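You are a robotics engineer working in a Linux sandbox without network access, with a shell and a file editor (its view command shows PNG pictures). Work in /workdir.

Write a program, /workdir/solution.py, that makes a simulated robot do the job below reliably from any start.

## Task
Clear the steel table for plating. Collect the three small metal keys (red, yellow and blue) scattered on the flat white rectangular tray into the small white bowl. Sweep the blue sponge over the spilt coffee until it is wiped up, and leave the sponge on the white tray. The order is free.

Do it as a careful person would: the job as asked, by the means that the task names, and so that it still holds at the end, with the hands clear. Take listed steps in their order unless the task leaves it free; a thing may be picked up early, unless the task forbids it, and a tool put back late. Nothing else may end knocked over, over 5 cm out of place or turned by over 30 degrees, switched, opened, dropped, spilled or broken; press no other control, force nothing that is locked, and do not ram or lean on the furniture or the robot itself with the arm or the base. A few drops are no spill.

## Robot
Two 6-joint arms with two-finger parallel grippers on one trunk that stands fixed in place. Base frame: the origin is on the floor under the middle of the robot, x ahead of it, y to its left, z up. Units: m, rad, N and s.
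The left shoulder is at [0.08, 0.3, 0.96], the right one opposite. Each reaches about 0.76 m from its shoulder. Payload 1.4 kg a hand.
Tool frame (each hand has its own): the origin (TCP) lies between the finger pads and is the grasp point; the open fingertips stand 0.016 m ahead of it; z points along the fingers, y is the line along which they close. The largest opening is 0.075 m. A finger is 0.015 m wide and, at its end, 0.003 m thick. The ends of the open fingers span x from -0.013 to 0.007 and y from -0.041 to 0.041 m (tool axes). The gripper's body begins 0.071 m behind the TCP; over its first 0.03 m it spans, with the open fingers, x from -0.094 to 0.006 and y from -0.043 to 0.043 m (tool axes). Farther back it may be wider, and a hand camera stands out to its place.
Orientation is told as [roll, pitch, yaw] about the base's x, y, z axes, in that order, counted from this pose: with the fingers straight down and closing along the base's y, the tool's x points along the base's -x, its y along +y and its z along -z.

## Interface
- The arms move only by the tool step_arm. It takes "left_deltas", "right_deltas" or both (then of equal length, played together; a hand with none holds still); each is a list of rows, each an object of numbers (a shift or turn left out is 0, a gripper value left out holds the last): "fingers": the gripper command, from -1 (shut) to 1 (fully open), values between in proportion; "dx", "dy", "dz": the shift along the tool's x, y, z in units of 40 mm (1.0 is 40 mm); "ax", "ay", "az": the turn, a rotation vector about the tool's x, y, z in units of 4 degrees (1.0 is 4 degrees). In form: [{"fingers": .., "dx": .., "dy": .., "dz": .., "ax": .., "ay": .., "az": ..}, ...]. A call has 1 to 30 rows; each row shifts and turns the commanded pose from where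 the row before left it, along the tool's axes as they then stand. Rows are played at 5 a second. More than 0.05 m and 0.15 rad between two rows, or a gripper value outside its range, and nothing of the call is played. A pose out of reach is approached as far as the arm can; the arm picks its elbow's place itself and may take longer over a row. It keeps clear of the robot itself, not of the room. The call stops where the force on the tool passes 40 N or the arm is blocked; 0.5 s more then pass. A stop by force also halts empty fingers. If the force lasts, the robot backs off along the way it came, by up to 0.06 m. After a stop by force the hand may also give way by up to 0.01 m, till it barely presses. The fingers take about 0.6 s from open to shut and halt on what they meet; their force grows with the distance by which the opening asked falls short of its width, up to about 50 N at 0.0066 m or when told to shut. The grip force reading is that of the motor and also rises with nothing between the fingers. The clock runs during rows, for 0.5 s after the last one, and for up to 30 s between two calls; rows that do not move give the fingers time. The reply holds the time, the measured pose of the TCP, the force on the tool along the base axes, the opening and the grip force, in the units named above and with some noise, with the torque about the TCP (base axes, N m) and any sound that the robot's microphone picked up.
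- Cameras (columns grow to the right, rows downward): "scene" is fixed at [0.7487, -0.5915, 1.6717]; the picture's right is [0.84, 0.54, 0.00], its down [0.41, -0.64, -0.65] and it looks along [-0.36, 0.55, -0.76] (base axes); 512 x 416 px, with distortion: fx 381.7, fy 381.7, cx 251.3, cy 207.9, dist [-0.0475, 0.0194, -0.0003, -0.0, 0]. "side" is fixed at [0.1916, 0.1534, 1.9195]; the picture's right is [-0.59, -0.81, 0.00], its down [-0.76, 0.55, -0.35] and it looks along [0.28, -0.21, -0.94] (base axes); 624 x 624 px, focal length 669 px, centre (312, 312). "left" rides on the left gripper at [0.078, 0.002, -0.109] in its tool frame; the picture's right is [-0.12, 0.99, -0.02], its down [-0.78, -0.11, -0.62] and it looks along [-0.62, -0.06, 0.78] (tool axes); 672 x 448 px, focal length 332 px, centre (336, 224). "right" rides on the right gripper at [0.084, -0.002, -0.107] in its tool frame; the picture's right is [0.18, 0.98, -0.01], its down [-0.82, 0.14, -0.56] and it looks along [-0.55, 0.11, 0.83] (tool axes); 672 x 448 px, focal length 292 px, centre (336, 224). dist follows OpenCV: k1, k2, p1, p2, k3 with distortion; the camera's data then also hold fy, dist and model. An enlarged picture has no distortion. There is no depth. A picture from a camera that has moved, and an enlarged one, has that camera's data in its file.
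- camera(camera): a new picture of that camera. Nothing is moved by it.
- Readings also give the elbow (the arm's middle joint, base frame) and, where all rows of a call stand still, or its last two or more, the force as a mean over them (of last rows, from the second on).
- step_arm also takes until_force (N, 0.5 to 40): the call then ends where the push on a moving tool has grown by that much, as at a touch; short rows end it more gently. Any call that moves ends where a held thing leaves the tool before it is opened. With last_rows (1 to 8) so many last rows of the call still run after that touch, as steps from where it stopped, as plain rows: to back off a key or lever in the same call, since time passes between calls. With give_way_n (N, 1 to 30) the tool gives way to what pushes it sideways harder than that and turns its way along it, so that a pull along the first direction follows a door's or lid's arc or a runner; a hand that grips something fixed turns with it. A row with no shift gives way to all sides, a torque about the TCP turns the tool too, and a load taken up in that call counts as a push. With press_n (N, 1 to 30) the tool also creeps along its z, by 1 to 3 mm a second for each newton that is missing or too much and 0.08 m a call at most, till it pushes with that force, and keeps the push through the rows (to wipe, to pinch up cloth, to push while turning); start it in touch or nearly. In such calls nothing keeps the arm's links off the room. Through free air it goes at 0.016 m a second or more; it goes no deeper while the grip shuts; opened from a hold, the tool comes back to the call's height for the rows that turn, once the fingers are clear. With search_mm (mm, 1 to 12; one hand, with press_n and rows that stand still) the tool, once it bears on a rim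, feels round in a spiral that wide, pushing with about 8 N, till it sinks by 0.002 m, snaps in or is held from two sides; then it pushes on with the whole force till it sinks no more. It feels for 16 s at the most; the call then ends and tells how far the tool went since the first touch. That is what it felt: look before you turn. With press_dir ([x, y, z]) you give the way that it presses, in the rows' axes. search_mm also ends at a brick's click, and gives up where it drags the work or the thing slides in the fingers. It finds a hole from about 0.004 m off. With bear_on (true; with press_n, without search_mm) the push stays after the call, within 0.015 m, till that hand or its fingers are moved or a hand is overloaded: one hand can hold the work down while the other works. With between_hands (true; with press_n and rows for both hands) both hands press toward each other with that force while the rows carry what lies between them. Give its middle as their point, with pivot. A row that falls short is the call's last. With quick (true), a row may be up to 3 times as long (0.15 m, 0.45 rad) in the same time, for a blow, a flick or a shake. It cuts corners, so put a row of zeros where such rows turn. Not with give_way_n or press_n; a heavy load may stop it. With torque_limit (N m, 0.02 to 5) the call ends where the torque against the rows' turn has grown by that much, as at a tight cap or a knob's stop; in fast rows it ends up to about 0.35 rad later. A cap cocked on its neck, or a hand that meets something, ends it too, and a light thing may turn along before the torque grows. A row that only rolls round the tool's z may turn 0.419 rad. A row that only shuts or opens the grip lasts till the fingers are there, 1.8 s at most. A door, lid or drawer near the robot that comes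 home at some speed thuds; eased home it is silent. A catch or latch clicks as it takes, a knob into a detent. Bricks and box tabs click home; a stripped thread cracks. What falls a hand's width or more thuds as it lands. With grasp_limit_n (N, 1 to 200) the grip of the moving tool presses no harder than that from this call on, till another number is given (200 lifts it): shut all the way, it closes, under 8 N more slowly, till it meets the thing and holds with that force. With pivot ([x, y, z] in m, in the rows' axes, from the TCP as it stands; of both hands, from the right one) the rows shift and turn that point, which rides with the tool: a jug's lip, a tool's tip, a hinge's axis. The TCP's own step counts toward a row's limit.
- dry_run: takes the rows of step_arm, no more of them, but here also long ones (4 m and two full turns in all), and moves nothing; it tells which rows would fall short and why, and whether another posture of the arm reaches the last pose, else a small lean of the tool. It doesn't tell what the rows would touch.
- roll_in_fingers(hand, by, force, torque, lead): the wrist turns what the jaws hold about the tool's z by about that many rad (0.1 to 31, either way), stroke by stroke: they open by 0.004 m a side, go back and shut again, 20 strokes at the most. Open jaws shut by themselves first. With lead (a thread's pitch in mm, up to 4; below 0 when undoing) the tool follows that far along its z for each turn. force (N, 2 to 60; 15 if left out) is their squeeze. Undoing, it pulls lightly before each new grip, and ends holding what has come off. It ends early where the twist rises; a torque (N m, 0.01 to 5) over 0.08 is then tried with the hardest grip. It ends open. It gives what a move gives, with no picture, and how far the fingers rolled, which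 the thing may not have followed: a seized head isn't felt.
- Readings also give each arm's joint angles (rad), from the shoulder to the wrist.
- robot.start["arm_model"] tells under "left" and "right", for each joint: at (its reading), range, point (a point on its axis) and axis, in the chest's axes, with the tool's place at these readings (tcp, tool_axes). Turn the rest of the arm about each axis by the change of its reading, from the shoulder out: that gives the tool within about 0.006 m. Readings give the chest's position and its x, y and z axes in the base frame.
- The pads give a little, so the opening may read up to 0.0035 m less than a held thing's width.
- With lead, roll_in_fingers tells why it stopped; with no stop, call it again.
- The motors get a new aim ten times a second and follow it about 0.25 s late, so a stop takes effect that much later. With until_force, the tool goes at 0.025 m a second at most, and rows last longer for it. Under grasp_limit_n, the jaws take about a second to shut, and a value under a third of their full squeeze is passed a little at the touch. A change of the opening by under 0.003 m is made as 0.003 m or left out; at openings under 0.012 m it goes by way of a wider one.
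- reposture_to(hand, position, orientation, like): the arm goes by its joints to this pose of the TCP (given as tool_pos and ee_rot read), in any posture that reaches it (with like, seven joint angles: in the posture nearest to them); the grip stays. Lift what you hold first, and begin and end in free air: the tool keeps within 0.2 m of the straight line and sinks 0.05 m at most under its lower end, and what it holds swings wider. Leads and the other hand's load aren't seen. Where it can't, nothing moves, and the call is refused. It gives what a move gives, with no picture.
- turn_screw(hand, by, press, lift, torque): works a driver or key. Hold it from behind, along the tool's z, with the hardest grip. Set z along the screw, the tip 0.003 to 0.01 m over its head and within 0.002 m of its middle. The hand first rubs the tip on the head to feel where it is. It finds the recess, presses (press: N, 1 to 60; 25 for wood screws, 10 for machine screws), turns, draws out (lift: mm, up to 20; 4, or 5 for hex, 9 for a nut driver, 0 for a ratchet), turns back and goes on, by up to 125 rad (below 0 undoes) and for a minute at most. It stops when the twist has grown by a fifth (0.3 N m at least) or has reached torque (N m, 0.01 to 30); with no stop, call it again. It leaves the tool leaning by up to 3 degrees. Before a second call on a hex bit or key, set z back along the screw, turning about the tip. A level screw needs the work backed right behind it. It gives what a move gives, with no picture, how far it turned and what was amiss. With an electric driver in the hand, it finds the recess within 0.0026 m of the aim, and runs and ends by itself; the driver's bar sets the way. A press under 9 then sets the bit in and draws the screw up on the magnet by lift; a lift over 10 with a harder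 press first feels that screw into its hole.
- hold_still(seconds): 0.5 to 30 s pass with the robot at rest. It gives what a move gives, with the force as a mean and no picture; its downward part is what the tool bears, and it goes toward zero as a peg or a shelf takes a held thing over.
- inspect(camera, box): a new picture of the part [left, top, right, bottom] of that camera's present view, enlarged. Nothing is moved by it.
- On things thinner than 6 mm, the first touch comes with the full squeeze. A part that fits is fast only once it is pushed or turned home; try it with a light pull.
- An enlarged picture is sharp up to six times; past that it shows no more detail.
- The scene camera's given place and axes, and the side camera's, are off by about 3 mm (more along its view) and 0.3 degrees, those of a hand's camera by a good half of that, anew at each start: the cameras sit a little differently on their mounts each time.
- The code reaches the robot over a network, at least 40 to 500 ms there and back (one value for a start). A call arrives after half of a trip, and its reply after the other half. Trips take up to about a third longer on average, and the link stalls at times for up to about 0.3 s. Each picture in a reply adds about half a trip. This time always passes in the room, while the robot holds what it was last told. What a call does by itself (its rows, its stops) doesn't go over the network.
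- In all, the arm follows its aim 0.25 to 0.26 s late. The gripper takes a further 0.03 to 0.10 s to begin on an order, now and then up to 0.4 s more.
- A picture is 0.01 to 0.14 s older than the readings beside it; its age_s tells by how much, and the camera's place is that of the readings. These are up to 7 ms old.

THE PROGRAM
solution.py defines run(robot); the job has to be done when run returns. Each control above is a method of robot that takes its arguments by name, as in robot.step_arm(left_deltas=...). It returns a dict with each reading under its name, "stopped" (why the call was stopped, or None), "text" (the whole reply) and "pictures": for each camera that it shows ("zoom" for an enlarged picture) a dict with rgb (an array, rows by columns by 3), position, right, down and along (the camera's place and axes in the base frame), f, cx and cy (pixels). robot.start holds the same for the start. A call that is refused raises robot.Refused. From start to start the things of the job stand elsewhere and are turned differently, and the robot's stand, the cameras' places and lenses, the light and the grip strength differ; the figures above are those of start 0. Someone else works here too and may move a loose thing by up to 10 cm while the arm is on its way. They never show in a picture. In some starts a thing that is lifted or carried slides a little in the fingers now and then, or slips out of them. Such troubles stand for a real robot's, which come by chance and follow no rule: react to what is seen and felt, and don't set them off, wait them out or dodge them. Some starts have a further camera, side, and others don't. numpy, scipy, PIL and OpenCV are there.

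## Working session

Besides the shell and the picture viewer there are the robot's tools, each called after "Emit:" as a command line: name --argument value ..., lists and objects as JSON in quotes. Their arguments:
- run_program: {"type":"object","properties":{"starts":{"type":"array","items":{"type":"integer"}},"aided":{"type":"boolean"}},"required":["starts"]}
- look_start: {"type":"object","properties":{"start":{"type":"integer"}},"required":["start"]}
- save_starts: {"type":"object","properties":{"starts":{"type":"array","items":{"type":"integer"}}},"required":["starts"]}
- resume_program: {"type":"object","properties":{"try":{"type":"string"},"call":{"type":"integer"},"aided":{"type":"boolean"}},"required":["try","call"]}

Start 0 reads:
time_s: 0.0
left_tool_pos: [0.3062, 0.3005, 0.8844]
left_ee_rot: [-0.005, -0.003, 0.0]
left_ft_force: [0.4, 0.3, 0.3]
left_ft_torque: [0.0, 0.0, -0.01]
left_finger_gap: 0.075
left_finger_force: 0.1
left_joint angles: [-0.005, 0.138, 0.0, 2.066, 0.934, 1.566, -0.005]
left_elbow: [0.1162, 0.2999, 1.2209]
right_tool_pos: [0.3089, -0.2976, 0.8852]
right_ee_rot: [0.007, -0.016, 0.01]
right_ft_force: [-0.5, 0.9, -0.2]
right_ft_torque: [-0.01, 0.02, 0.01]
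right_finger_gap: 0.075
right_finger_force: 0.0
right_joint angles: [0.005, 0.134, 0.0, 2.065, 0.927, 1.564, -0.003]
right_elbow: [0.1151, -0.3001, 1.2221]
chest position: [-0.0001, 0.0001, 0.9599]
chest axes: [[1.0, 0.0, 0.0], [0.0, 1.0, 0.0], [0.0, 0.0, 1.0]]
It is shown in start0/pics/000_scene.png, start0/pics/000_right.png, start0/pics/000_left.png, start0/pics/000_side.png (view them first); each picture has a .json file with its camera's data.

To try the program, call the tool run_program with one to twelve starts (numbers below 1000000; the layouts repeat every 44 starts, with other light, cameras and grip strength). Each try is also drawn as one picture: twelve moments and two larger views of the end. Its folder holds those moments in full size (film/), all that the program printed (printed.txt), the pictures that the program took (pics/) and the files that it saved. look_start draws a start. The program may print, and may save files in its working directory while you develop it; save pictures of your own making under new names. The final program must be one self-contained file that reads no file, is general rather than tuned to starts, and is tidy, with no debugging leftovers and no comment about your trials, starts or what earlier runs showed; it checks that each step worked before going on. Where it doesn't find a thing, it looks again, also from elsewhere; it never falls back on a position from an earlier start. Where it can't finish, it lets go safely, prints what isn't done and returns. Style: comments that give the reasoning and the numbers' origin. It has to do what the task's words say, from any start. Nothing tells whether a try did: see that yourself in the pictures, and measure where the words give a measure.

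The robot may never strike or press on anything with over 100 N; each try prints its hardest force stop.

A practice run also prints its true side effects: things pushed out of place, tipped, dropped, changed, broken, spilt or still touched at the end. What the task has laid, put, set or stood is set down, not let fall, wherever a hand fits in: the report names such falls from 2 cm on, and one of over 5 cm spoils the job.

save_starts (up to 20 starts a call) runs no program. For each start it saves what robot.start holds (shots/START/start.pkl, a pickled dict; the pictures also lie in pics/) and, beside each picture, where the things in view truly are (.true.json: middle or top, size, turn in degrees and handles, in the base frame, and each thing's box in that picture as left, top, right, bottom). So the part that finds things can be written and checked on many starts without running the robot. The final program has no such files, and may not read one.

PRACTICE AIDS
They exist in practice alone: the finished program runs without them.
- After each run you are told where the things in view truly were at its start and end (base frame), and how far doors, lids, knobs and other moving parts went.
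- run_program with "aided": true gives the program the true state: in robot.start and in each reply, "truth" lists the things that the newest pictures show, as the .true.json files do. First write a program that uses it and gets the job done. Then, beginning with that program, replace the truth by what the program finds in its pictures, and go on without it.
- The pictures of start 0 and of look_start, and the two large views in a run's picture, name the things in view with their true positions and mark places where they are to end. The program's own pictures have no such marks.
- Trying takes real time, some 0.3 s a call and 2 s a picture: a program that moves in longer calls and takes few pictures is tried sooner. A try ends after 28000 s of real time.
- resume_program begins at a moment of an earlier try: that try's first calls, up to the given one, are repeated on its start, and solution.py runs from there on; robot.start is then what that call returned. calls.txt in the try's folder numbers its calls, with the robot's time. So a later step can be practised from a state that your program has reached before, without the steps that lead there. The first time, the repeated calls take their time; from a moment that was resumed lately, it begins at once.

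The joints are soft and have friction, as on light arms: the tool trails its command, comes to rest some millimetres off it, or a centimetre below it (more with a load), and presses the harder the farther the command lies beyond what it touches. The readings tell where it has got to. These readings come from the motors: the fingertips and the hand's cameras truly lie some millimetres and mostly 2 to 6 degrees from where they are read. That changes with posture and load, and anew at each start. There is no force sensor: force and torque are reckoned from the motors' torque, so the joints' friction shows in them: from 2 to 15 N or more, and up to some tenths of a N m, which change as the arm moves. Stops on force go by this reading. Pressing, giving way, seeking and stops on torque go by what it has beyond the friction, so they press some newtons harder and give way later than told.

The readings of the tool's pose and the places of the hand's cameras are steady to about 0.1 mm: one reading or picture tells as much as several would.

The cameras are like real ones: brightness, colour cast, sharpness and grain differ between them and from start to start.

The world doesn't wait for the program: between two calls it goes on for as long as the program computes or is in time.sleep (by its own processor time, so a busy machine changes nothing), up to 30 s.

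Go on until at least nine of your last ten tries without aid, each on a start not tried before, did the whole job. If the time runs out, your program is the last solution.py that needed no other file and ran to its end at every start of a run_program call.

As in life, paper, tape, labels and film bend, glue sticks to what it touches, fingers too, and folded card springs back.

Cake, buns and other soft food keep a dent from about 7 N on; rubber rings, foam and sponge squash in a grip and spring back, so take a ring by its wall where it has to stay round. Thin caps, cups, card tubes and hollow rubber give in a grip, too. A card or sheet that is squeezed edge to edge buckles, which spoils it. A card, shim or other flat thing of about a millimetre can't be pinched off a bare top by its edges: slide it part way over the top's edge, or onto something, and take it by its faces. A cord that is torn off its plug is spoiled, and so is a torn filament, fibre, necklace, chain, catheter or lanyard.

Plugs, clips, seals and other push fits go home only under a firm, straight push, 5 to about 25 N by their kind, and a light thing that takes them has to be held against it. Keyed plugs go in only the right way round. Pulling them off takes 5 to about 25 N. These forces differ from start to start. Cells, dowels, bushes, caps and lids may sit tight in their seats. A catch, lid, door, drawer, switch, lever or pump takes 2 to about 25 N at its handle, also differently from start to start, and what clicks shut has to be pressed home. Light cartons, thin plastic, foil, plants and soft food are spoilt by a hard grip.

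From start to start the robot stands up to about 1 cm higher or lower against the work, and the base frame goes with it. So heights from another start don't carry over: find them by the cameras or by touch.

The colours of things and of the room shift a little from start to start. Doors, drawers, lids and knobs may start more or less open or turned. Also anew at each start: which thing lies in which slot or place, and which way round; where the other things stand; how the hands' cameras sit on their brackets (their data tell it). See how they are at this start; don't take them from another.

```bash
cd /workdir && ls -laR . | head -50 && cat start0/pics/*.json; nproc; free -g; python3 -c "import cv2, scipy, numpy; print(cv2.__version__, scipy.__version__, numpy.__version__)"; pip list 2>/dev/null
```

```text
.:
total 16
drwxr-xr-x  4 agent agent 4096 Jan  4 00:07 .
drwxr-xr-x 22 root  root  4096 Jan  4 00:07 ..
drwxr-xr-x  2 agent agent 4096 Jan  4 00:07 pics
drwxr-xr-x  3 agent agent 4096 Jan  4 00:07 start0

./pics:
total 8
drwxr-xr-x 2 agent agent 4096 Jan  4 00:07 .
drwxr-xr-x 4 agent agent 4096 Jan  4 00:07 ..

./start0:
total 12
drwxr-xr-x 3 agent agent 4096 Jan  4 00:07 .
drwxr-xr-x 4 agent agent 4096 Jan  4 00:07 ..
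drwxr-xr-x 2 agent agent 4096 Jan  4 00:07 pics

./start0/pics:
total 1592
drwxr-xr-x 2 agent agent   4096 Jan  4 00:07 .
drwxr-xr-x 3 agent agent   4096 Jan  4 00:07 ..
-rw-r--r-- 1 agent agent    197 Jan  1  1970 000_left.json
-rw-r--r-- 1 agent agent 351890 Jan  1  1970 000_left.png
-rw-r--r-- 1 agent agent    197 Jan  1  1970 000_right.json
-rw-r--r-- 1 agent agent 362501 Jan  1  1970 000_right.png
-rw-r--r-- 1 agent agent    271 Jan  1  1970 000_scene.json
-rw-r--r-- 1 agent agent 331554 Jan  1  1970 000_scene.png
-rw-r--r-- 1 agent agent    198 Jan  1  1970 000_side.json
-rw-r--r-- 1 agent agent 556084 Jan  1  1970 000_side.png
{"position": [0.229, 0.3018, 0.9933], "right": [0.1195, 0.9927, 0.0136], "down": [0.774, -0.1018, 0.6249], "along": [0.6218, -0.0641, -0.7806], "f": 332.5, "cx": 336.0, "cy": 224.0, "age_s": 0.032}{"position": [0.2228, -0.3009, 0.991], "right": [-0.1867, 0.9823, 0.0177], "down": [0.8086, 0.1435, 0.5706], "along": [0.5579, 0.1208, -0.821], "f": 291.9, "cx": 336.0, "cy": 224.0, "age_s": 0.033}{"position": [0.7487, -0.5915, 1.6717], "right": [0.8401, 0.5424, 0.0], "down": [0.41, -0.6351, -0.6547], "along": [-0.3551, 0.55, -0.7559], "f": 381.7, "cx": 251.3, "cy": 207.9, "fy": 381.7, "dist": [-0.0475, 0.0194, -0.0003, -0.0, 0], "model": "radial", "age_s": 0.038}{"position": [0.1916, 0.1534, 1.9195], "right": [-0.5915, -0.8063, 0.0], "down": [-0.755, 0.5538, -0.3511], "along": [0.2831, -0.2077, -0.9363], "f": 669.0, "cx": 312.0, "cy": 312.0, "age_s": 0.028}2
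               total        used        free      shared  buff/cache   available
Mem:               3           0           3           0           0           3
Swap:              0           0           0
4.12.0 1.16.1 2.3.5
```

View /workdir/start0/pics/000_scene.png

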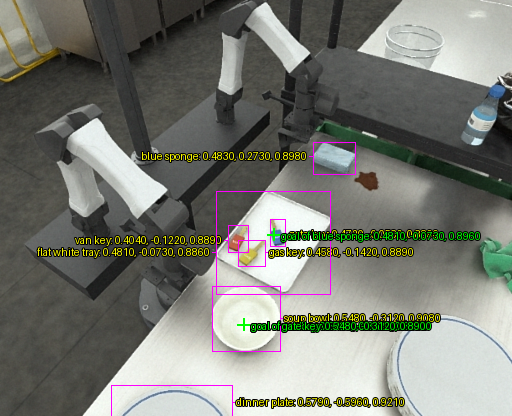

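View /workdir/start0/pics/000_right.png

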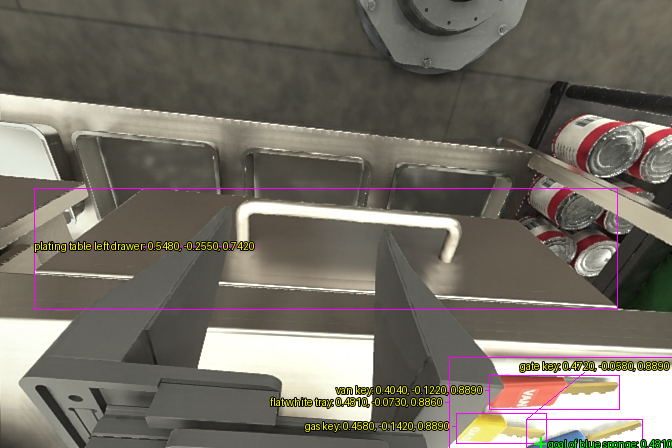

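View /workdir/start0/pics/000_left.png

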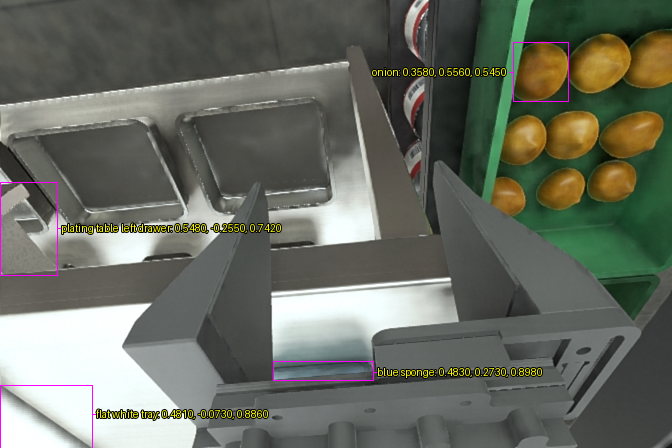

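View /workdir/start0/pics/000_side.png

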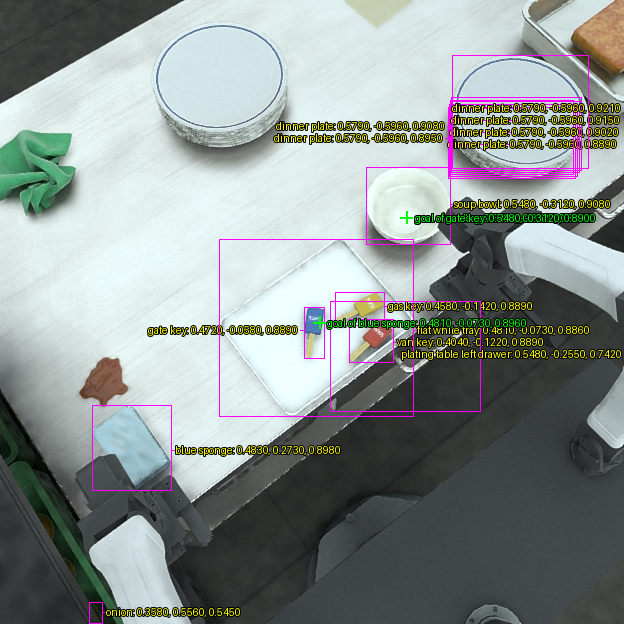

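Emit:
save_starts --starts '[0,1,2,3,4,5,6,7,8,9,10,11,12,13,14,15,16,17,18,19]'

```text
shots/0: start.pkl, pics/000_scene.true.json, pics/000_right.true.json, pics/000_left.true.json, pics/000_side.true.json
shots/1: start.pkl, pics/000_scene.true.json, pics/000_right.true.json, pics/000_left.true.json, pics/000_side.true.json
shots/2: start.pkl, pics/000_scene.true.json, pics/000_right.true.json, pics/000_left.true.json, pics/000_side.true.json
shots/3: start.pkl, pics/000_scene.true.json, pics/000_right.true.json, pics/000_left.true.json, pics/000_side.true.json
shots/4: start.pkl, pics/000_scene.true.json, pics/000_right.true.json, pics/000_left.true.json, pics/000_side.true.json
shots/5: start.pkl, pics/000_scene.true.json, pics/000_right.true.json, pics/000_left.true.json, pics/000_side.true.json
shots/6: start.pkl, pics/000_scene.true.json, pics/000_right.true.json, pics/000_left.true.json, pics/000_side.true.json
shots/7: start.pkl, pics/000_scene.true.json, pics/000_right.true.json, pics/000_left.true.json, pics/000_side.true.json
shots/8: start.pkl, pics/000_scene.true.json, pics/000_right.true.json, pics/000_left.true.json, pics/000_side.true.json
shots/9: start.pkl, pics/000_scene.true.json, pics/000_right.true.json, pics/000_left.true.json, pics/000_side.true.json
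shots/10: start.pkl, pics/000_scene.true.json, pics/000_right.true.json, pics/000_left.true.json, pics/000_side.true.json
shots/11: start.pkl, pics/000_scene.true.json, pics/000_right.true.json, pics/000_left.true.json, pics/000_side.true.json
shots/12: start.pkl, pics/000_scene.true.json, pics/000_right.true.json, pics/000_left.true.json, pics/000_side.true.json
shots/13: start.pkl, pics/000_scene.true.json, pics/000_right.true.json, pics/000_left.true.json, pics/000_side.true.json
shots/14: start.pkl, pics/000_scene.true.json, pics/000_right.true.json, pics/000_left.true.json, pics/000_side.true.json
shots/15: start.pkl, pics/000_scene.true.json, pics/000_right.true.json, pics/000_left.true.json, pics/000_side.true.json
shots/16: start.pkl, pics/000_scene.true.json, pics/000_right.true.json, pics/000_left.true.json, pics/000_side.true.json
shots/17: start.pkl, pics/000_scene.true.json, pics/000_right.true.json, pics/000_left.true.json, pics/000_side.true.json
shots/18: start.pkl, pics/000_scene.true.json, pics/000_right.true.json, pics/000_left.true.json, pics/000_side.true.json
shots/19: start.pkl, pics/000_scene.true.json, pics/000_right.true.json, pics/000_left.true.json, pics/000_side.true.json
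```

```bash
cd /workdir && ls -R shots | head -40; cat shots/0/pics/*scene*.true.json; python3 -c "
import pickle
d=pickle.load(open('shots/0/start.pkl','rb'))
for k,v in d.items():
    if k!='pictures': print(k,':',v)
for k,v in d['pictures'].items(): print(k,{a:(b if a!='rgb' else b.shape) for a,b in v.items()})
"
```

```text
shots:
0
1
10
11
12
13
14
15
16
17
18
19
2
3
4
5
6
7
8
9

shots/0:
pics
start.pkl

shots/0/pics:
000_left.json
000_left.png
000_left.true.json
000_right.json
000_right.png
000_right.true.json
000_scene.json
000_scene.png
000_scene.true.json
000_side.json
000_side.png
000_side.true.json

{"time_s": 0.0, "things": [{"name": "van key", "centre": [0.404, -0.122, 0.889], "size": [0.028, 0.085, 0.009], "yaw": 9.0, "tilt": 0, "foot_top_z": [0.884, 0.893], "box": [228, 225, 248, 252]}, {"name": "soup bowl", "centre": [0.548, -0.312, 0.908], "size": [0.14, 0.136, 0.056], "yaw": -86.0, "tilt": 0, "foot_top_z": [0.88, 0.937], "box": [212, 286, 280, 351]}, {"name": "gas key", "centre": [0.458, -0.142, 0.889], "size": [0.028, 0.085, 0.009], "yaw": -7.0, "tilt": 0, "foot_top_z": [0.884, 0.893], "box": [238, 240, 265, 266]}, {"name": "gate key", "centre": [0.472, -0.058, 0.889], "size": [0.028, 0.085, 0.009], "yaw": 45.0, "tilt": 0, "foot_top_z": [0.884, 0.893], "box": [270, 219, 285, 246]}, {"name": "blue sponge", "centre": [0.483, 0.273, 0.898], "corners": [[0.537, 0.242, 0.9], [0.536, 0.307, 0.896], [0.43, 0.305, 0.9], [0.431, 0.239, 0.9]], "top_z": 0.915, "box": [313, 142, 355, 174]}, {"name": "flat white tray", "centre": [0.481, -0.073, 0.886], "size": [0.2, 0.26, 0.012], "yaw": 1.0, "tilt": 0, "foot_top_z": [0.88, 0.892], "box": [216, 191, 330, 294]}, {"name": "plating table left drawer", "centre": [0.548, -0.255, 0.742], "handles": [[0.342, -0.26, 0.785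]], "moves": "slides", "axis": [-1.0, -0.02, 0.0], "now": 0.0, "shut_open": [0.0, 0.4]}, {"name": "dinner plate", "centre": [0.579, -0.596, 0.889], "size": [0.23, 0.23, 0.017], "yaw": -34.0, "tilt": 0, "foot_top_z": [0.88, 0.898]}, {"name": "dinner plate", "centre": [0.579, -0.596, 0.895], "size": [0.23, 0.23, 0.017], "yaw": -34.0, "tilt": 0, "foot_top_z": [0.887, 0.904]}, {"name": "dinner plate", "centre": [0.579, -0.596, 0.902], "size": [0.23, 0.23, 0.017], "yaw": -34.0, "tilt": 0, "foot_top_z": [0.893, 0.911]}, {"name": "dinner plate", "centre": [0.579, -0.596, 0.908], "size": [0.23, 0.23, 0.017], "yaw": -34.0, "tilt": 0, "foot_top_z": [0.9, 0.917]}, {"name": "dinner plate", "centre": [0.579, -0.596, 0.915], "size": [0.23, 0.23, 0.017], "yaw": -34.0, "tilt": 0, "foot_top_z": [0.906, 0.924]}, {"name": "dinner plate", "centre": [0.579, -0.596, 0.921], "size": [0.23, 0.23, 0.017], "yaw": -34.0, "tilt": 0, "foot_top_z": [0.913, 0.93], "box": [111, 385, 232, 424]}, {"name": "onion", "centre": [0.358, 0.556, 0.545], "size": [0.07, 0.07, 0.064], "yaw": -134.0, "tilt": 14, "foot_top_z": [0.502, 0.588]}]}stopped : None
text : time_s: 0.0
left_tool_pos: [0.3062, 0.3005, 0.8844]
left_ee_rot: [-0.005, -0.003, 0.0]
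left_ft_force: [0.4, 0.3, 0.3]
left_ft_torque: [0.0, 0.0, -0.01]
left_finger_gap: 0.075
left_finger_force: 0.1
left_joint angles: [-0.005, 0.138, 0.0, 2.066, 0.934, 1.566, -0.005]
left_elbow: [0.1162, 0.2999, 1.2209]
right_tool_pos: [0.3089, -0.2976, 0.8852]
right_ee_rot: [0.007, -0.016, 0.01]
right_ft_force: [-0.5, 0.9, -0.2]
right_ft_torque: [-0.01, 0.02, 0.01]
right_finger_gap: 0.075
right_finger_force: 0.0
right_joint angles: [0.005, 0.134, 0.0, 2.065, 0.927, 1.564, -0.003]
right_elbow: [0.1151, -0.3001, 1.2221]
chest position: [-0.0001, 0.0001, 0.9599]
chest axes: [[1.0, 0.0, 0.0], [0.0, 1.0, 0.0], [0.0, 0.0, 1.0]]
time_s : 0.0
left_tool_pos : [0.3062, 0.3005, 0.8844]
left_ee_rot : [-0.005, -0.003, 0.0]
left_ft_force : [0.4, 0.3, 0.3]
left_ft_torque : [0.0, 0.0, -0.01]
left_finger_gap : 0.075
left_finger_force : 0.1
left_joint angles : [-0.005, 0.138, 0.0, 2.066, 0.934, 1.566, -0.005]
left_elbow : [0.1162, 0.2999, 1.2209]
right_tool_pos : [0.3089, -0.2976, 0.8852]
right_ee_rot : [0.007, -0.016, 0.01]
right_ft_force : [-0.5, 0.9, -0.2]
right_ft_torque : [-0.01, 0.02, 0.01]
right_finger_gap : 0.075
right_finger_force : 0.0
right_joint angles : [0.005, 0.134, 0.0, 2.065, 0.927, 1.564, -0.003]
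right_elbow : [0.1151, -0.3001, 1.2221]
chest position : [-0.0001, 0.0001, 0.9599]
chest axes : [[1.0, 0.0, 0.0], [0.0, 1.0, 0.0], [0.0, 0.0, 1.0]]
arm_model : {'left': {'at': [-0.00541, 0.13806, 0.0, 2.06577, 0.93427, 1.56521, -0.00506], 'range': [[-2.58309, 3.01942], [-1.53589, 2.05949], [0.0, 0.0], [0.03491, 3.05433], [-1.53589, 1.53589], [0.03491, 3.10669], [-2.05949, 2.05949]], 'point': [[0.06, 0.3, -0.0409], [0.08, 0.3001, 0.0], [0.08, 0.3001, 0.0], [0.1163, 0.3003, 0.2615], [0.3494, 0.3015, 0.1649], [0.3891, 0.3018, 0.091], [0.3497, 0.3013, 0.0556]], 'axis': [[0.0, 0.0, -1.0], [-0.0053, 1.0, 0.0], [0.0, 0.0, 0.0], [-0.0053, 1.0, 0.0], [-0.0053, 1.0, 0.0], [1.0, 0.0053, 0.0034], [-0.0034, 0.0056, 1.0]], 'slides': [False, False, False, False, False, False, False], 'tcp': [0.3062, 0.3006, -0.0755], 'tool_axes': [[-1.0, -0.0002, -0.0034], [-0.0002, 1.0, -0.0056], [0.0034, -0.0056, -1.0]]}, 'right': {'at': [0.00593, 0.13456, 0.0, 2.06403, 0.92642, 1.56434, -0.00419], 'range': [[-2.58309, 3.01942], [-1.53589, 2.05949], [0.0, 0.0], [0.03491, 3.05433], [-1.53589, 1.53589], [0.03491, 3.10669], [-2.05949, 2.05949]], 'point': [[0.06, -0.3, -0.0409], [0.08, -0.2999, 0.0], [0.08, -0.2999, 0.0], [0.1154, -0.2996, 0.2616], [0.3489, -0.2983, 0.1662], [0.3896, -0.298, 0.0929], [0.3507, -0.298, 0.057]], 'axis': [[0.0, 0.0, 1.0], [-0.006, 1.0, 0.0], [0.0, 0.0, 0.0], [-0.006, 1.0, 0.0], [-0.006, 1.0, 0.0], [-0.9999, -0.006, -0.0164], [0.0164, 0.0066, -0.9998]], 'slides': [False, False, False, False, False, False, False], 'tcp': [0.3089, -0.2976, -0.0747], 'tool_axes': [[-0.9998, -0.0101, -0.0164], [-0.0102, 0.9999, 0.0064], [0.0164, 0.0066, -0.9998]]}}
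scene {'position': array([ 0.7487, -0.5915,  1.6717]), 'right': array([0.8401, 0.5424, 0.    ]), 'down': array([ 0.41  , -0.6351, -0.6547]), 'along': array([-0.3551,  0.55  , -0.7559]), 'f': 381.7, 'cx': 251.3, 'cy': 207.9, 'fy': 381.7, 'dist': array([-0.0475,  0.0194, -0.0003, -0.    ,  0.    ]), 'model': 'radial', 'age_s': 0.038, 'rgb': (416, 512, 3)}
right {'position': array([ 0.2228, -0.3009,  0.991 ]), 'right': array([-0.1867,  0.9823,  0.0177]), 'down': array([0.8086, 0.1435, 0.5706]), 'along': array([ 0.5579,  0.1208, -0.821 ]), 'f': 291.9, 'cx': 336.0, 'cy': 224.0, 'age_s': 0.033, 'rgb': (448, 672, 3)}
left {'position': array([0.229 , 0.3018, 0.9933]), 'right': array([0.1195, 0.9927, 0.0136]), 'down': array([ 0.774 , -0.1018,  0.6249]), 'along': array([ 0.6218, -0.0641, -0.7806]), 'f': 332.5, 'cx': 336.0, 'cy': 224.0, 'age_s': 0.032, 'rgb': (448, 672, 3)}
side {'position': array([0.1916, 0.1534, 1.9195]), 'right': array([-0.5915, -0.8063,  0.    ]), 'down': array([-0.755 ,  0.5538, -0.3511]), 'along': array([ 0.2831, -0.2077, -0.9363]), 'f': 669.0, 'cx': 312.0, 'cy': 312.0, 'age_s': 0.028, 'rgb': (624, 624, 3)}
```

Emit:
save_starts --starts '[20,21,22,23,24,25,26,27,28,29,30,31]'

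```text
start 20: the simulator could not run this start; take another
shots/21: start.pkl, pics/000_scene.true.json, pics/000_right.true.json, pics/000_left.true.json, pics/000_side.true.json
shots/22: start.pkl, pics/000_scene.true.json, pics/000_right.true.json, pics/000_left.true.json, pics/000_side.true.json
shots/23: start.pkl, pics/000_scene.true.json, pics/000_right.true.json, pics/000_left.true.json, pics/000_side.true.json
shots/24: start.pkl, pics/000_scene.true.json, pics/000_right.true.json, pics/000_left.true.json, pics/000_side.true.json
shots/25: start.pkl, pics/000_scene.true.json, pics/000_right.true.json, pics/000_left.true.json, pics/000_side.true.json
shots/26: start.pkl, pics/000_scene.true.json, pics/000_right.true.json, pics/000_left.true.json, pics/000_side.true.json
shots/27: start.pkl, pics/000_scene.true.json, pics/000_right.true.json, pics/000_left.true.json, pics/000_side.true.json
shots/28: start.pkl, pics/000_scene.true.json, pics/000_right.true.json, pics/000_left.true.json, pics/000_side.true.json
shots/29: start.pkl, pics/000_scene.true.json, pics/000_right.true.json, pics/000_left.true.json, pics/000_side.true.json
shots/30: start.pkl, pics/000_scene.true.json, pics/000_right.true.json, pics/000_left.true.json, pics/000_side.true.json
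shots/31: start.pkl, pics/000_scene.true.json, pics/000_right.true.json, pics/000_left.true.json, pics/000_side.true.json
```

```bash
cd /workdir && mkdir -p dev view && cat > dev/common.py <<'E'
import pickle, json, glob, os, numpy as np, cv2
def load(s):
    d=pickle.load(open(f'/workdir/shots/{s}/start.pkl','rb'))
    T={}
    for f in sorted(glob.glob(f'/workdir/shots/{s}/pics/*.true.json')):
        for t in json.load(open(f))['things']:
            T.setdefault(t['name'],t)
    return d,T
def starts():
    return sorted(int(x) for x in os.listdir('/workdir/shots'))
def mosaic(ims,cols,name,size=None):
    if size: ims=[cv2.resize(i,size,interpolation=cv2.INTER_AREA if i.shape[1]>size[0] else cv2.INTER_CUBIC) for i in ims]
    h=max(i.shape[0] for i in ims); w=max(i.shape[1] for i in ims)
    rows=(len(ims)+cols-1)//cols
    M=np.zeros((rows*h,cols*w,3),np.uint8)
    for k,i in enumerate(ims):
        M[k//cols*h:k//cols*h+i.shape[0],k%cols*w:k%cols*w+i.shape[1]]=i
    cv2.imwrite(f'/workdir/view/{name}.png',M[:,:,::-1])
E
cd dev && python3 -c "
from common import *
ims=[]
for s in starts():
    d,T=load(s)
    p=d['pictures']
    im=p['scene']['rgb'].copy(); cv2.putText(im,str(s),(5,25),0,0.9,(255,255,0),2); ims.append(im)
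    print(s,{k:(v['rgb'].shape[:2],v['f']) for k,v in p.items()},p['scene']['position'],p['side']['position'],d['left_tool_pos'])
for k in range(0,len(ims),12): mosaic(ims[k:k+12],4,f'scenes{k}')
for s in starts():
    d,T=load(s)
    print(s,' | '.join(f\"{n} {t['centre']} {t.get('size','')} {t.get('yaw','')}\" for n,t in T.items() if any(w in n for w in ['bowl','sponge','white tray'])))
"
```

```text
0 {'scene': ((416, 512), 381.7), 'right': ((448, 672), 291.9), 'left': ((448, 672), 332.5), 'side': ((624, 624), 669.0)} [ 0.7487 -0.5915  1.6717] [0.1916 0.1534 1.9195] [0.3062, 0.3005, 0.8844]
1 {'scene': ((416, 512), 432.4), 'right': ((448, 672), 348.0), 'left': ((448, 672), 315.7), 'side': ((624, 624), 549.3)} [ 0.0712 -0.6098  1.6271] [ 0.6207 -0.2309  1.9775] [0.3966, 0.3004, 0.8847]
2 {'scene': ((416, 512), 422.9), 'right': ((448, 672), 317.6), 'left': ((448, 672), 290.6), 'side': ((624, 624), 625.6)} [0.9287 0.5512 1.5418] [ 0.229  -0.073   1.9089] [0.306, 0.2978, 0.8853]
3 {'scene': ((416, 512), 516.0), 'right': ((448, 672), 314.5), 'left': ((448, 672), 329.1), 'side': ((624, 624), 630.0)} [ 1.1041 -0.4123  1.5163] [0.6103 0.2709 1.9169] [0.3064, 0.3022, 0.8852]
4 {'scene': ((416, 512), 445.2), 'right': ((448, 672), 319.7), 'left': ((448, 672), 284.6), 'side': ((624, 624), 505.2)} [0.9988 0.3925 1.5652] [ 0.508  -0.0853  1.914 ] [0.3062, 0.2981, 0.8853]
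5 {'scene': ((416, 512), 419.1), 'right': ((448, 672), 345.8), 'left': ((448, 672), 304.2), 'side': ((624, 624), 592.8)} [0.9084 0.3193 1.6987] [ 0.4855 -0.2735  1.9216] [0.3069, 0.2987, 0.8854]
6 {'scene': ((416, 512), 533.6), 'right': ((448, 672), 296.1), 'left': ((448, 672), 330.9), 'side': ((624, 624), 733.2)} [ 1.0681 -0.5482  1.6499] [ 0.5309 -0.1046  2.0632] [0.2369, 0.463, 1.0344]
7 {'scene': ((416, 512), 426.3), 'right': ((448, 672), 306.3), 'left': ((448, 672), 320.6), 'side': ((624, 624), 682.0)} [ 0.7574 -0.544   1.6874] [0.2605 0.2323 1.8637] [0.3055, 0.2999, 0.8847]
8 {'scene': ((416, 512), 530.0), 'right': ((448, 672), 343.8), 'left': ((448, 672), 293.6), 'side': ((624, 624), 615.1)} [ 1.0651 -0.3862  1.6273] [ 0.6655 -0.007   1.95  ] [0.3061, 0.3004, 0.8844]
9 {'scene': ((416, 512), 484.0), 'right': ((448, 672), 298.6), 'left': ((448, 672), 327.7), 'side': ((624, 624), 671.7)} [ 1.1516 -0.3007  1.5594] [ 0.2297 -0.2176  1.8703] [0.3972, 0.2978, 0.8853]
10 {'scene': ((416, 512), 515.4), 'right': ((448, 672), 342.8), 'left': ((448, 672), 346.2), 'side': ((624, 624), 588.0)} [0.9818 0.0767 1.7431] [ 0.2783 -0.0553  1.8906] [0.3059, 0.3001, 0.8848]
11 {'scene': ((416, 512), 421.7), 'right': ((448, 672), 283.0), 'left': ((448, 672), 298.8), 'side': ((624, 624), 702.9)} [ 0.2416 -0.4486  1.7727] [0.6656 0.1829 1.902 ] [0.3055, 0.2997, 0.8845]
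12 {'scene': ((416, 512), 414.2), 'right': ((448, 672), 298.4), 'left': ((448, 672), 314.7), 'side': ((624, 624), 827.1)} [ 0.7315 -0.4344  1.7478] [0.5727 0.3089 2.2228] [0.307, 0.2975, 0.8846]
13 {'scene': ((416, 512), 473.5), 'right': ((448, 672), 309.3), 'left': ((448, 672), 340.9), 'side': ((624, 624), 566.3)} [ 0.9666 -0.3438  1.6366] [0.599  0.278  1.8805] [0.3053, 0.3005, 0.8858]
14 {'scene': ((416, 512), 395.4), 'right': ((448, 672), 306.5), 'left': ((448, 672), 279.0), 'side': ((624, 624), 563.1)} [ 0.8813 -0.5043  1.6539] [ 0.164  -0.1611  1.8796] [0.3056, 0.3005, 0.8847]
15 {'scene': ((416, 512), 385.3), 'right': ((448, 672), 282.1), 'left': ((448, 672), 323.4), 'side': ((624, 624), 559.6)} [ 0.631 -0.566  1.74 ] [0.6364 0.2398 1.8689] [0.3083, 0.2989, 0.8862]
16 {'scene': ((416, 512), 503.2), 'right': ((448, 672), 277.3), 'left': ((448, 672), 300.7), 'side': ((624, 624), 648.9)} [ 0.6145 -0.8011  1.4954] [0.4251 0.3305 1.8925] [0.3065, 0.3005, 0.885]
17 {'scene': ((416, 512), 465.8), 'right': ((448, 672), 322.1), 'left': ((448, 672), 315.1), 'side': ((624, 624), 677.0)} [ 1.17   -0.0022  1.4817] [ 0.2458 -0.2565  1.8926] [0.3963, 0.2971, 0.8855]
18 {'scene': ((416, 512), 388.0), 'right': ((448, 672), 318.1), 'left': ((448, 672), 333.6), 'side': ((624, 624), 604.9)} [ 0.5587 -0.6448  1.6795] [0.0822 0.0718 1.8885] [0.3028, 0.2984, 0.89]
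19 {'scene': ((416, 512), 441.1), 'right': ((448, 672), 313.5), 'left': ((448, 672), 284.2), 'side': ((624, 624), 659.0)} [ 1.18   -0.095   1.6662] [ 0.6096 -0.1664  1.9712] [0.3875, 0.2211, 0.8846]
21 {'scene': ((416, 512), 557.9), 'right': ((448, 672), 336.1), 'left': ((448, 672), 295.0), 'side': ((624, 624), 574.6)} [-0.0367 -0.8131  1.8137] [ 0.2501 -0.1598  1.9416] [0.2352, 0.4597, 1.0347]
22 {'scene': ((416, 512), 504.8), 'right': ((448, 672), 329.6), 'left': ((448, 672), 280.6), 'side': ((624, 624), 587.6)} [1.1902 0.0056 1.5836] [0.5266 0.1259 1.9275] [0.3051, 0.2983, 0.8851]
23 {'scene': ((416, 512), 400.4), 'right': ((448, 672), 278.6), 'left': ((448, 672), 308.3), 'side': ((624, 624), 562.4)} [ 0.6127 -0.6305  1.6973] [ 0.2348 -0.103   1.9124] [0.3066, 0.2995, 0.8841]
24 {'scene': ((416, 512), 455.0), 'right': ((448, 672), 301.2), 'left': ((448, 672), 336.5), 'side': ((624, 624), 598.1)} [ 0.3615 -0.6229  1.6583] [ 0.1332 -0.0957  1.8568] [0.3062, 0.3017, 0.8849]
25 {'scene': ((416, 512), 444.1), 'right': ((448, 672), 316.4), 'left': ((448, 672), 316.0), 'side': ((624, 624), 629.9)} [0.395  0.9842 1.6767] [0.1067 0.3324 2.0112] [0.2384, 0.4611, 1.0334]
26 {'scene': ((416, 512), 347.9), 'right': ((448, 672), 350.2), 'left': ((448, 672), 307.9), 'side': ((624, 624), 559.0)} [0.1304 0.4178 1.7392] [ 0.7773 -0.1588  1.9538] [0.3045, 0.2998, 0.8847]
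27 {'scene': ((416, 512), 390.1), 'right': ((448, 672), 304.4), 'left': ((448, 672), 287.0), 'side': ((624, 624), 641.5)} [ 0.7971 -0.5959  1.6295] [0.6059 0.2865 1.9129] [0.3044, 0.3005, 0.8866]
28 {'scene': ((416, 512), 452.5), 'right': ((448, 672), 307.7), 'left': ((448, 672), 339.4), 'side': ((624, 624), 595.6)} [1.0856 0.4436 1.5116] [ 0.7193 -0.1886  1.911 ] [0.3062, 0.3003, 0.8861]
29 {'scene': ((416, 512), 506.2), 'right': ((448, 672), 336.9), 'left': ((448, 672), 313.4), 'side': ((624, 624), 857.2)} [1.0732 0.1422 1.6163] [ 0.2746 -0.4149  2.1849] [0.3047, 0.3002, 0.8878]
30 {'scene': ((416, 512), 453.2), 'right': ((448, 672), 305.2), 'left': ((448, 672), 314.7), 'side': ((624, 624), 535.3)} [1.0703 0.0899 1.6634] [0.2088 0.1717 1.8721] [0.3975, 0.302, 0.8847]
31 {'scene': ((416, 512), 546.9), 'right': ((448, 672), 306.1), 'left': ((448, 672), 277.1), 'side': ((624, 624), 621.5)} [1.5122 0.1145 1.7217] [0.4669 0.255  1.8841] [0.3973, 0.2998, 0.8865]
0 soup bowl [0.548, -0.312, 0.908] [0.14, 0.136, 0.056] -86.0 | blue sponge [0.483, 0.273, 0.898]   | flat white tray [0.481, -0.073, 0.886] [0.2, 0.26, 0.012] 1.0
1 soup bowl [0.739, -0.336, 0.914] [0.14, 0.136, 0.056] -106.0 | blue sponge [0.545, 0.217, 0.904]   | flat white tray [0.645, -0.05, 0.892] [0.2, 0.26, 0.012] -5.0
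2 soup bowl [0.514, -0.222, 0.904] [0.14, 0.136, 0.056] 175.0 | blue sponge [0.495, 0.379, 0.893]   | flat white tray [0.521, 0.016, 0.882] [0.2, 0.26, 0.012] 6.0
3 soup bowl [0.58, -0.187, 0.917] [0.14, 0.136, 0.056] -161.0 | blue sponge [0.486, 0.358, 0.906]   | flat white tray [0.584, 0.078, 0.895] [0.2, 0.26, 0.012] 16.0
4 soup bowl [0.492, -0.263, 0.908] [0.14, 0.136, 0.056] 88.0 | blue sponge [0.494, 0.332, 0.898]   | flat white tray [0.524, -0.026, 0.886] [0.2, 0.26, 0.012] 6.0
5 soup bowl [0.511, -0.307, 0.907] [0.14, 0.136, 0.056] 68.0 | blue sponge [0.488, 0.296, 0.897]   | flat white tray [0.487, -0.063, 0.885] [0.2, 0.26, 0.012] -2.0
6 soup bowl [0.665, -0.058, 0.916] [0.14, 0.136, 0.056] -77.0 | blue sponge [0.435, 0.452, 0.906]   | flat white tray [0.632, 0.166, 0.894] [0.2, 0.26, 0.012] 14.0
7 soup bowl [0.49, -0.235, 0.905] [0.14, 0.136, 0.056] -162.0 | blue sponge [0.494, 0.298, 0.895]   | flat white tray [0.6, 0.006, 0.883] [0.2, 0.26, 0.012] 17.0
8 soup bowl [0.567, -0.168, 0.911] [0.14, 0.136, 0.056] -2.0 | blue sponge [0.487, 0.353, 0.9]   | flat white tray [0.639, 0.102, 0.889] [0.2, 0.26, 0.012] -3.0
9 soup bowl [0.528, -0.284, 0.917] [0.14, 0.136, 0.056] -29.0 | blue sponge [0.603, 0.313, 0.907]   | flat white tray [0.569, -0.051, 0.895] [0.2, 0.26, 0.012] -4.0
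10 soup bowl [0.553, -0.224, 0.901] [0.14, 0.136, 0.056] -88.0 | blue sponge [0.484, 0.29, 0.89]   | flat white tray [0.604, 0.015, 0.879] [0.2, 0.26, 0.012] 2.0
11 soup bowl [0.66, -0.238, 0.908] [0.14, 0.136, 0.056] 82.0 | blue sponge [0.501, 0.282, 0.898]   | flat white tray [0.631, 0.007, 0.886] [0.2, 0.26, 0.012] 6.0
12 soup bowl [0.522, -0.249, 0.917] [0.14, 0.136, 0.056] 79.0 | blue sponge [0.516, 0.326, 0.906]   | flat white tray [0.54, -0.012, 0.895] [0.2, 0.26, 0.012] 5.0
13 soup bowl [0.571, -0.232, 0.911] [0.14, 0.136, 0.056] 93.0 | blue sponge [0.512, 0.352, 0.901]   | flat white tray [0.487, 0.094, 0.889] [0.2, 0.26, 0.012] 2.0
14 soup bowl [0.54, -0.289, 0.902] [0.14, 0.136, 0.056] -64.0 | blue sponge [0.495, 0.287, 0.892]   | flat white tray [0.534, 0.007, 0.88] [0.2, 0.26, 0.012] -5.0
15 soup bowl [0.481, -0.306, 0.914] [0.14, 0.136, 0.056] -78.0 | blue sponge [0.531, 0.288, 0.903]   | flat white tray [0.533, -0.033, 0.892] [0.2, 0.26, 0.012] 3.0
16 soup bowl [0.714, -0.247, 0.9] [0.14, 0.136, 0.056] 22.0 | blue sponge [0.472, 0.292, 0.89]   | flat white tray [0.659, -0.003, 0.878] [0.2, 0.26, 0.012] 13.0
17 soup bowl [0.461, -0.351, 0.903] [0.14, 0.136, 0.056] -100.0 | blue sponge [0.535, 0.232, 0.892]   | flat white tray [0.504, -0.129, 0.881] [0.2, 0.26, 0.012] -4.0
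18 soup bowl [0.555, -0.293, 0.917] [0.14, 0.136, 0.056] 90.0 | blue sponge [0.476, 0.3, 0.906]   | flat white tray [0.479, -0.036, 0.895] [0.2, 0.26, 0.012] 2.0
19 soup bowl [0.645, -0.443, 0.909] [0.14, 0.136, 0.056] 174.0 | blue sponge [0.536, 0.176, 0.899]   | flat white tray [0.561, -0.114, 0.887] [0.2, 0.26, 0.012] -21.0
21 soup bowl [0.652, -0.113, 0.918] [0.14, 0.136, 0.056] -31.0 | blue sponge [0.4, 0.439, 0.908]   | flat white tray [0.569, 0.156, 0.896] [0.2, 0.26, 0.012] 10.0
22 soup bowl [0.655, -0.233, 0.898] [0.14, 0.136, 0.056] 106.0 | blue sponge [0.485, 0.286, 0.888]   | flat white tray [0.559, 0.027, 0.876] [0.2, 0.26, 0.012] 18.0
23 soup bowl [0.634, -0.254, 0.908] [0.14, 0.136, 0.056] -119.0 | blue sponge [0.497, 0.281, 0.898]   | flat white tray [0.554, 0.016, 0.886] [0.2, 0.26, 0.012] 3.0
24 soup bowl [0.575, -0.252, 0.903] [0.14, 0.136, 0.056] -91.0 | blue sponge [0.5, 0.265, 0.893]   | flat white tray [0.549, -0.004, 0.881] [0.2, 0.26, 0.012] -9.0
25 soup bowl [0.622, 0.193, 0.906] [0.14, 0.136, 0.056] 31.0 | blue sponge [0.203, 0.582, 0.896]   | flat white tray [0.487, 0.456, 0.884] [0.2, 0.26, 0.012] 44.0
26 soup bowl [0.775, -0.274, 0.907] [0.14, 0.136, 0.056] -107.0 | blue sponge [0.531, 0.275, 0.897]   | flat white tray [0.681, 0.004, 0.885] [0.2, 0.26, 0.012] -13.0
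27 soup bowl [0.679, -0.2, 0.903] [0.14, 0.136, 0.056] -22.0 | blue sponge [0.472, 0.362, 0.892]   | flat white tray [0.647, 0.115, 0.881] [0.2, 0.26, 0.012] 19.0
28 soup bowl [0.651, -0.258, 0.917] [0.14, 0.136, 0.056] -5.0 | blue sponge [0.536, 0.27, 0.907]   | flat white tray [0.519, 0.003, 0.895] [0.2, 0.26, 0.012] 16.0
29 soup bowl [0.47, -0.244, 0.917] [0.14, 0.136, 0.056] -1.0 | blue sponge [0.499, 0.284, 0.906]   | flat white tray [0.538, 0.011, 0.895] [0.2, 0.26, 0.012] -18.0
30 soup bowl [0.5, -0.319, 0.917] [0.14, 0.136, 0.056] 173.0 | blue sponge [0.571, 0.29, 0.906]   | flat white tray [0.548, -0.097, 0.895] [0.2, 0.26, 0.012] -4.0
31 soup bowl [0.556, -0.252, 0.905] [0.14, 0.136, 0.056] 49.0 | blue sponge [0.609, 0.324, 0.894]   | flat white tray [0.584, -0.02, 0.882] [0.2, 0.26, 0.012] -2.0
```

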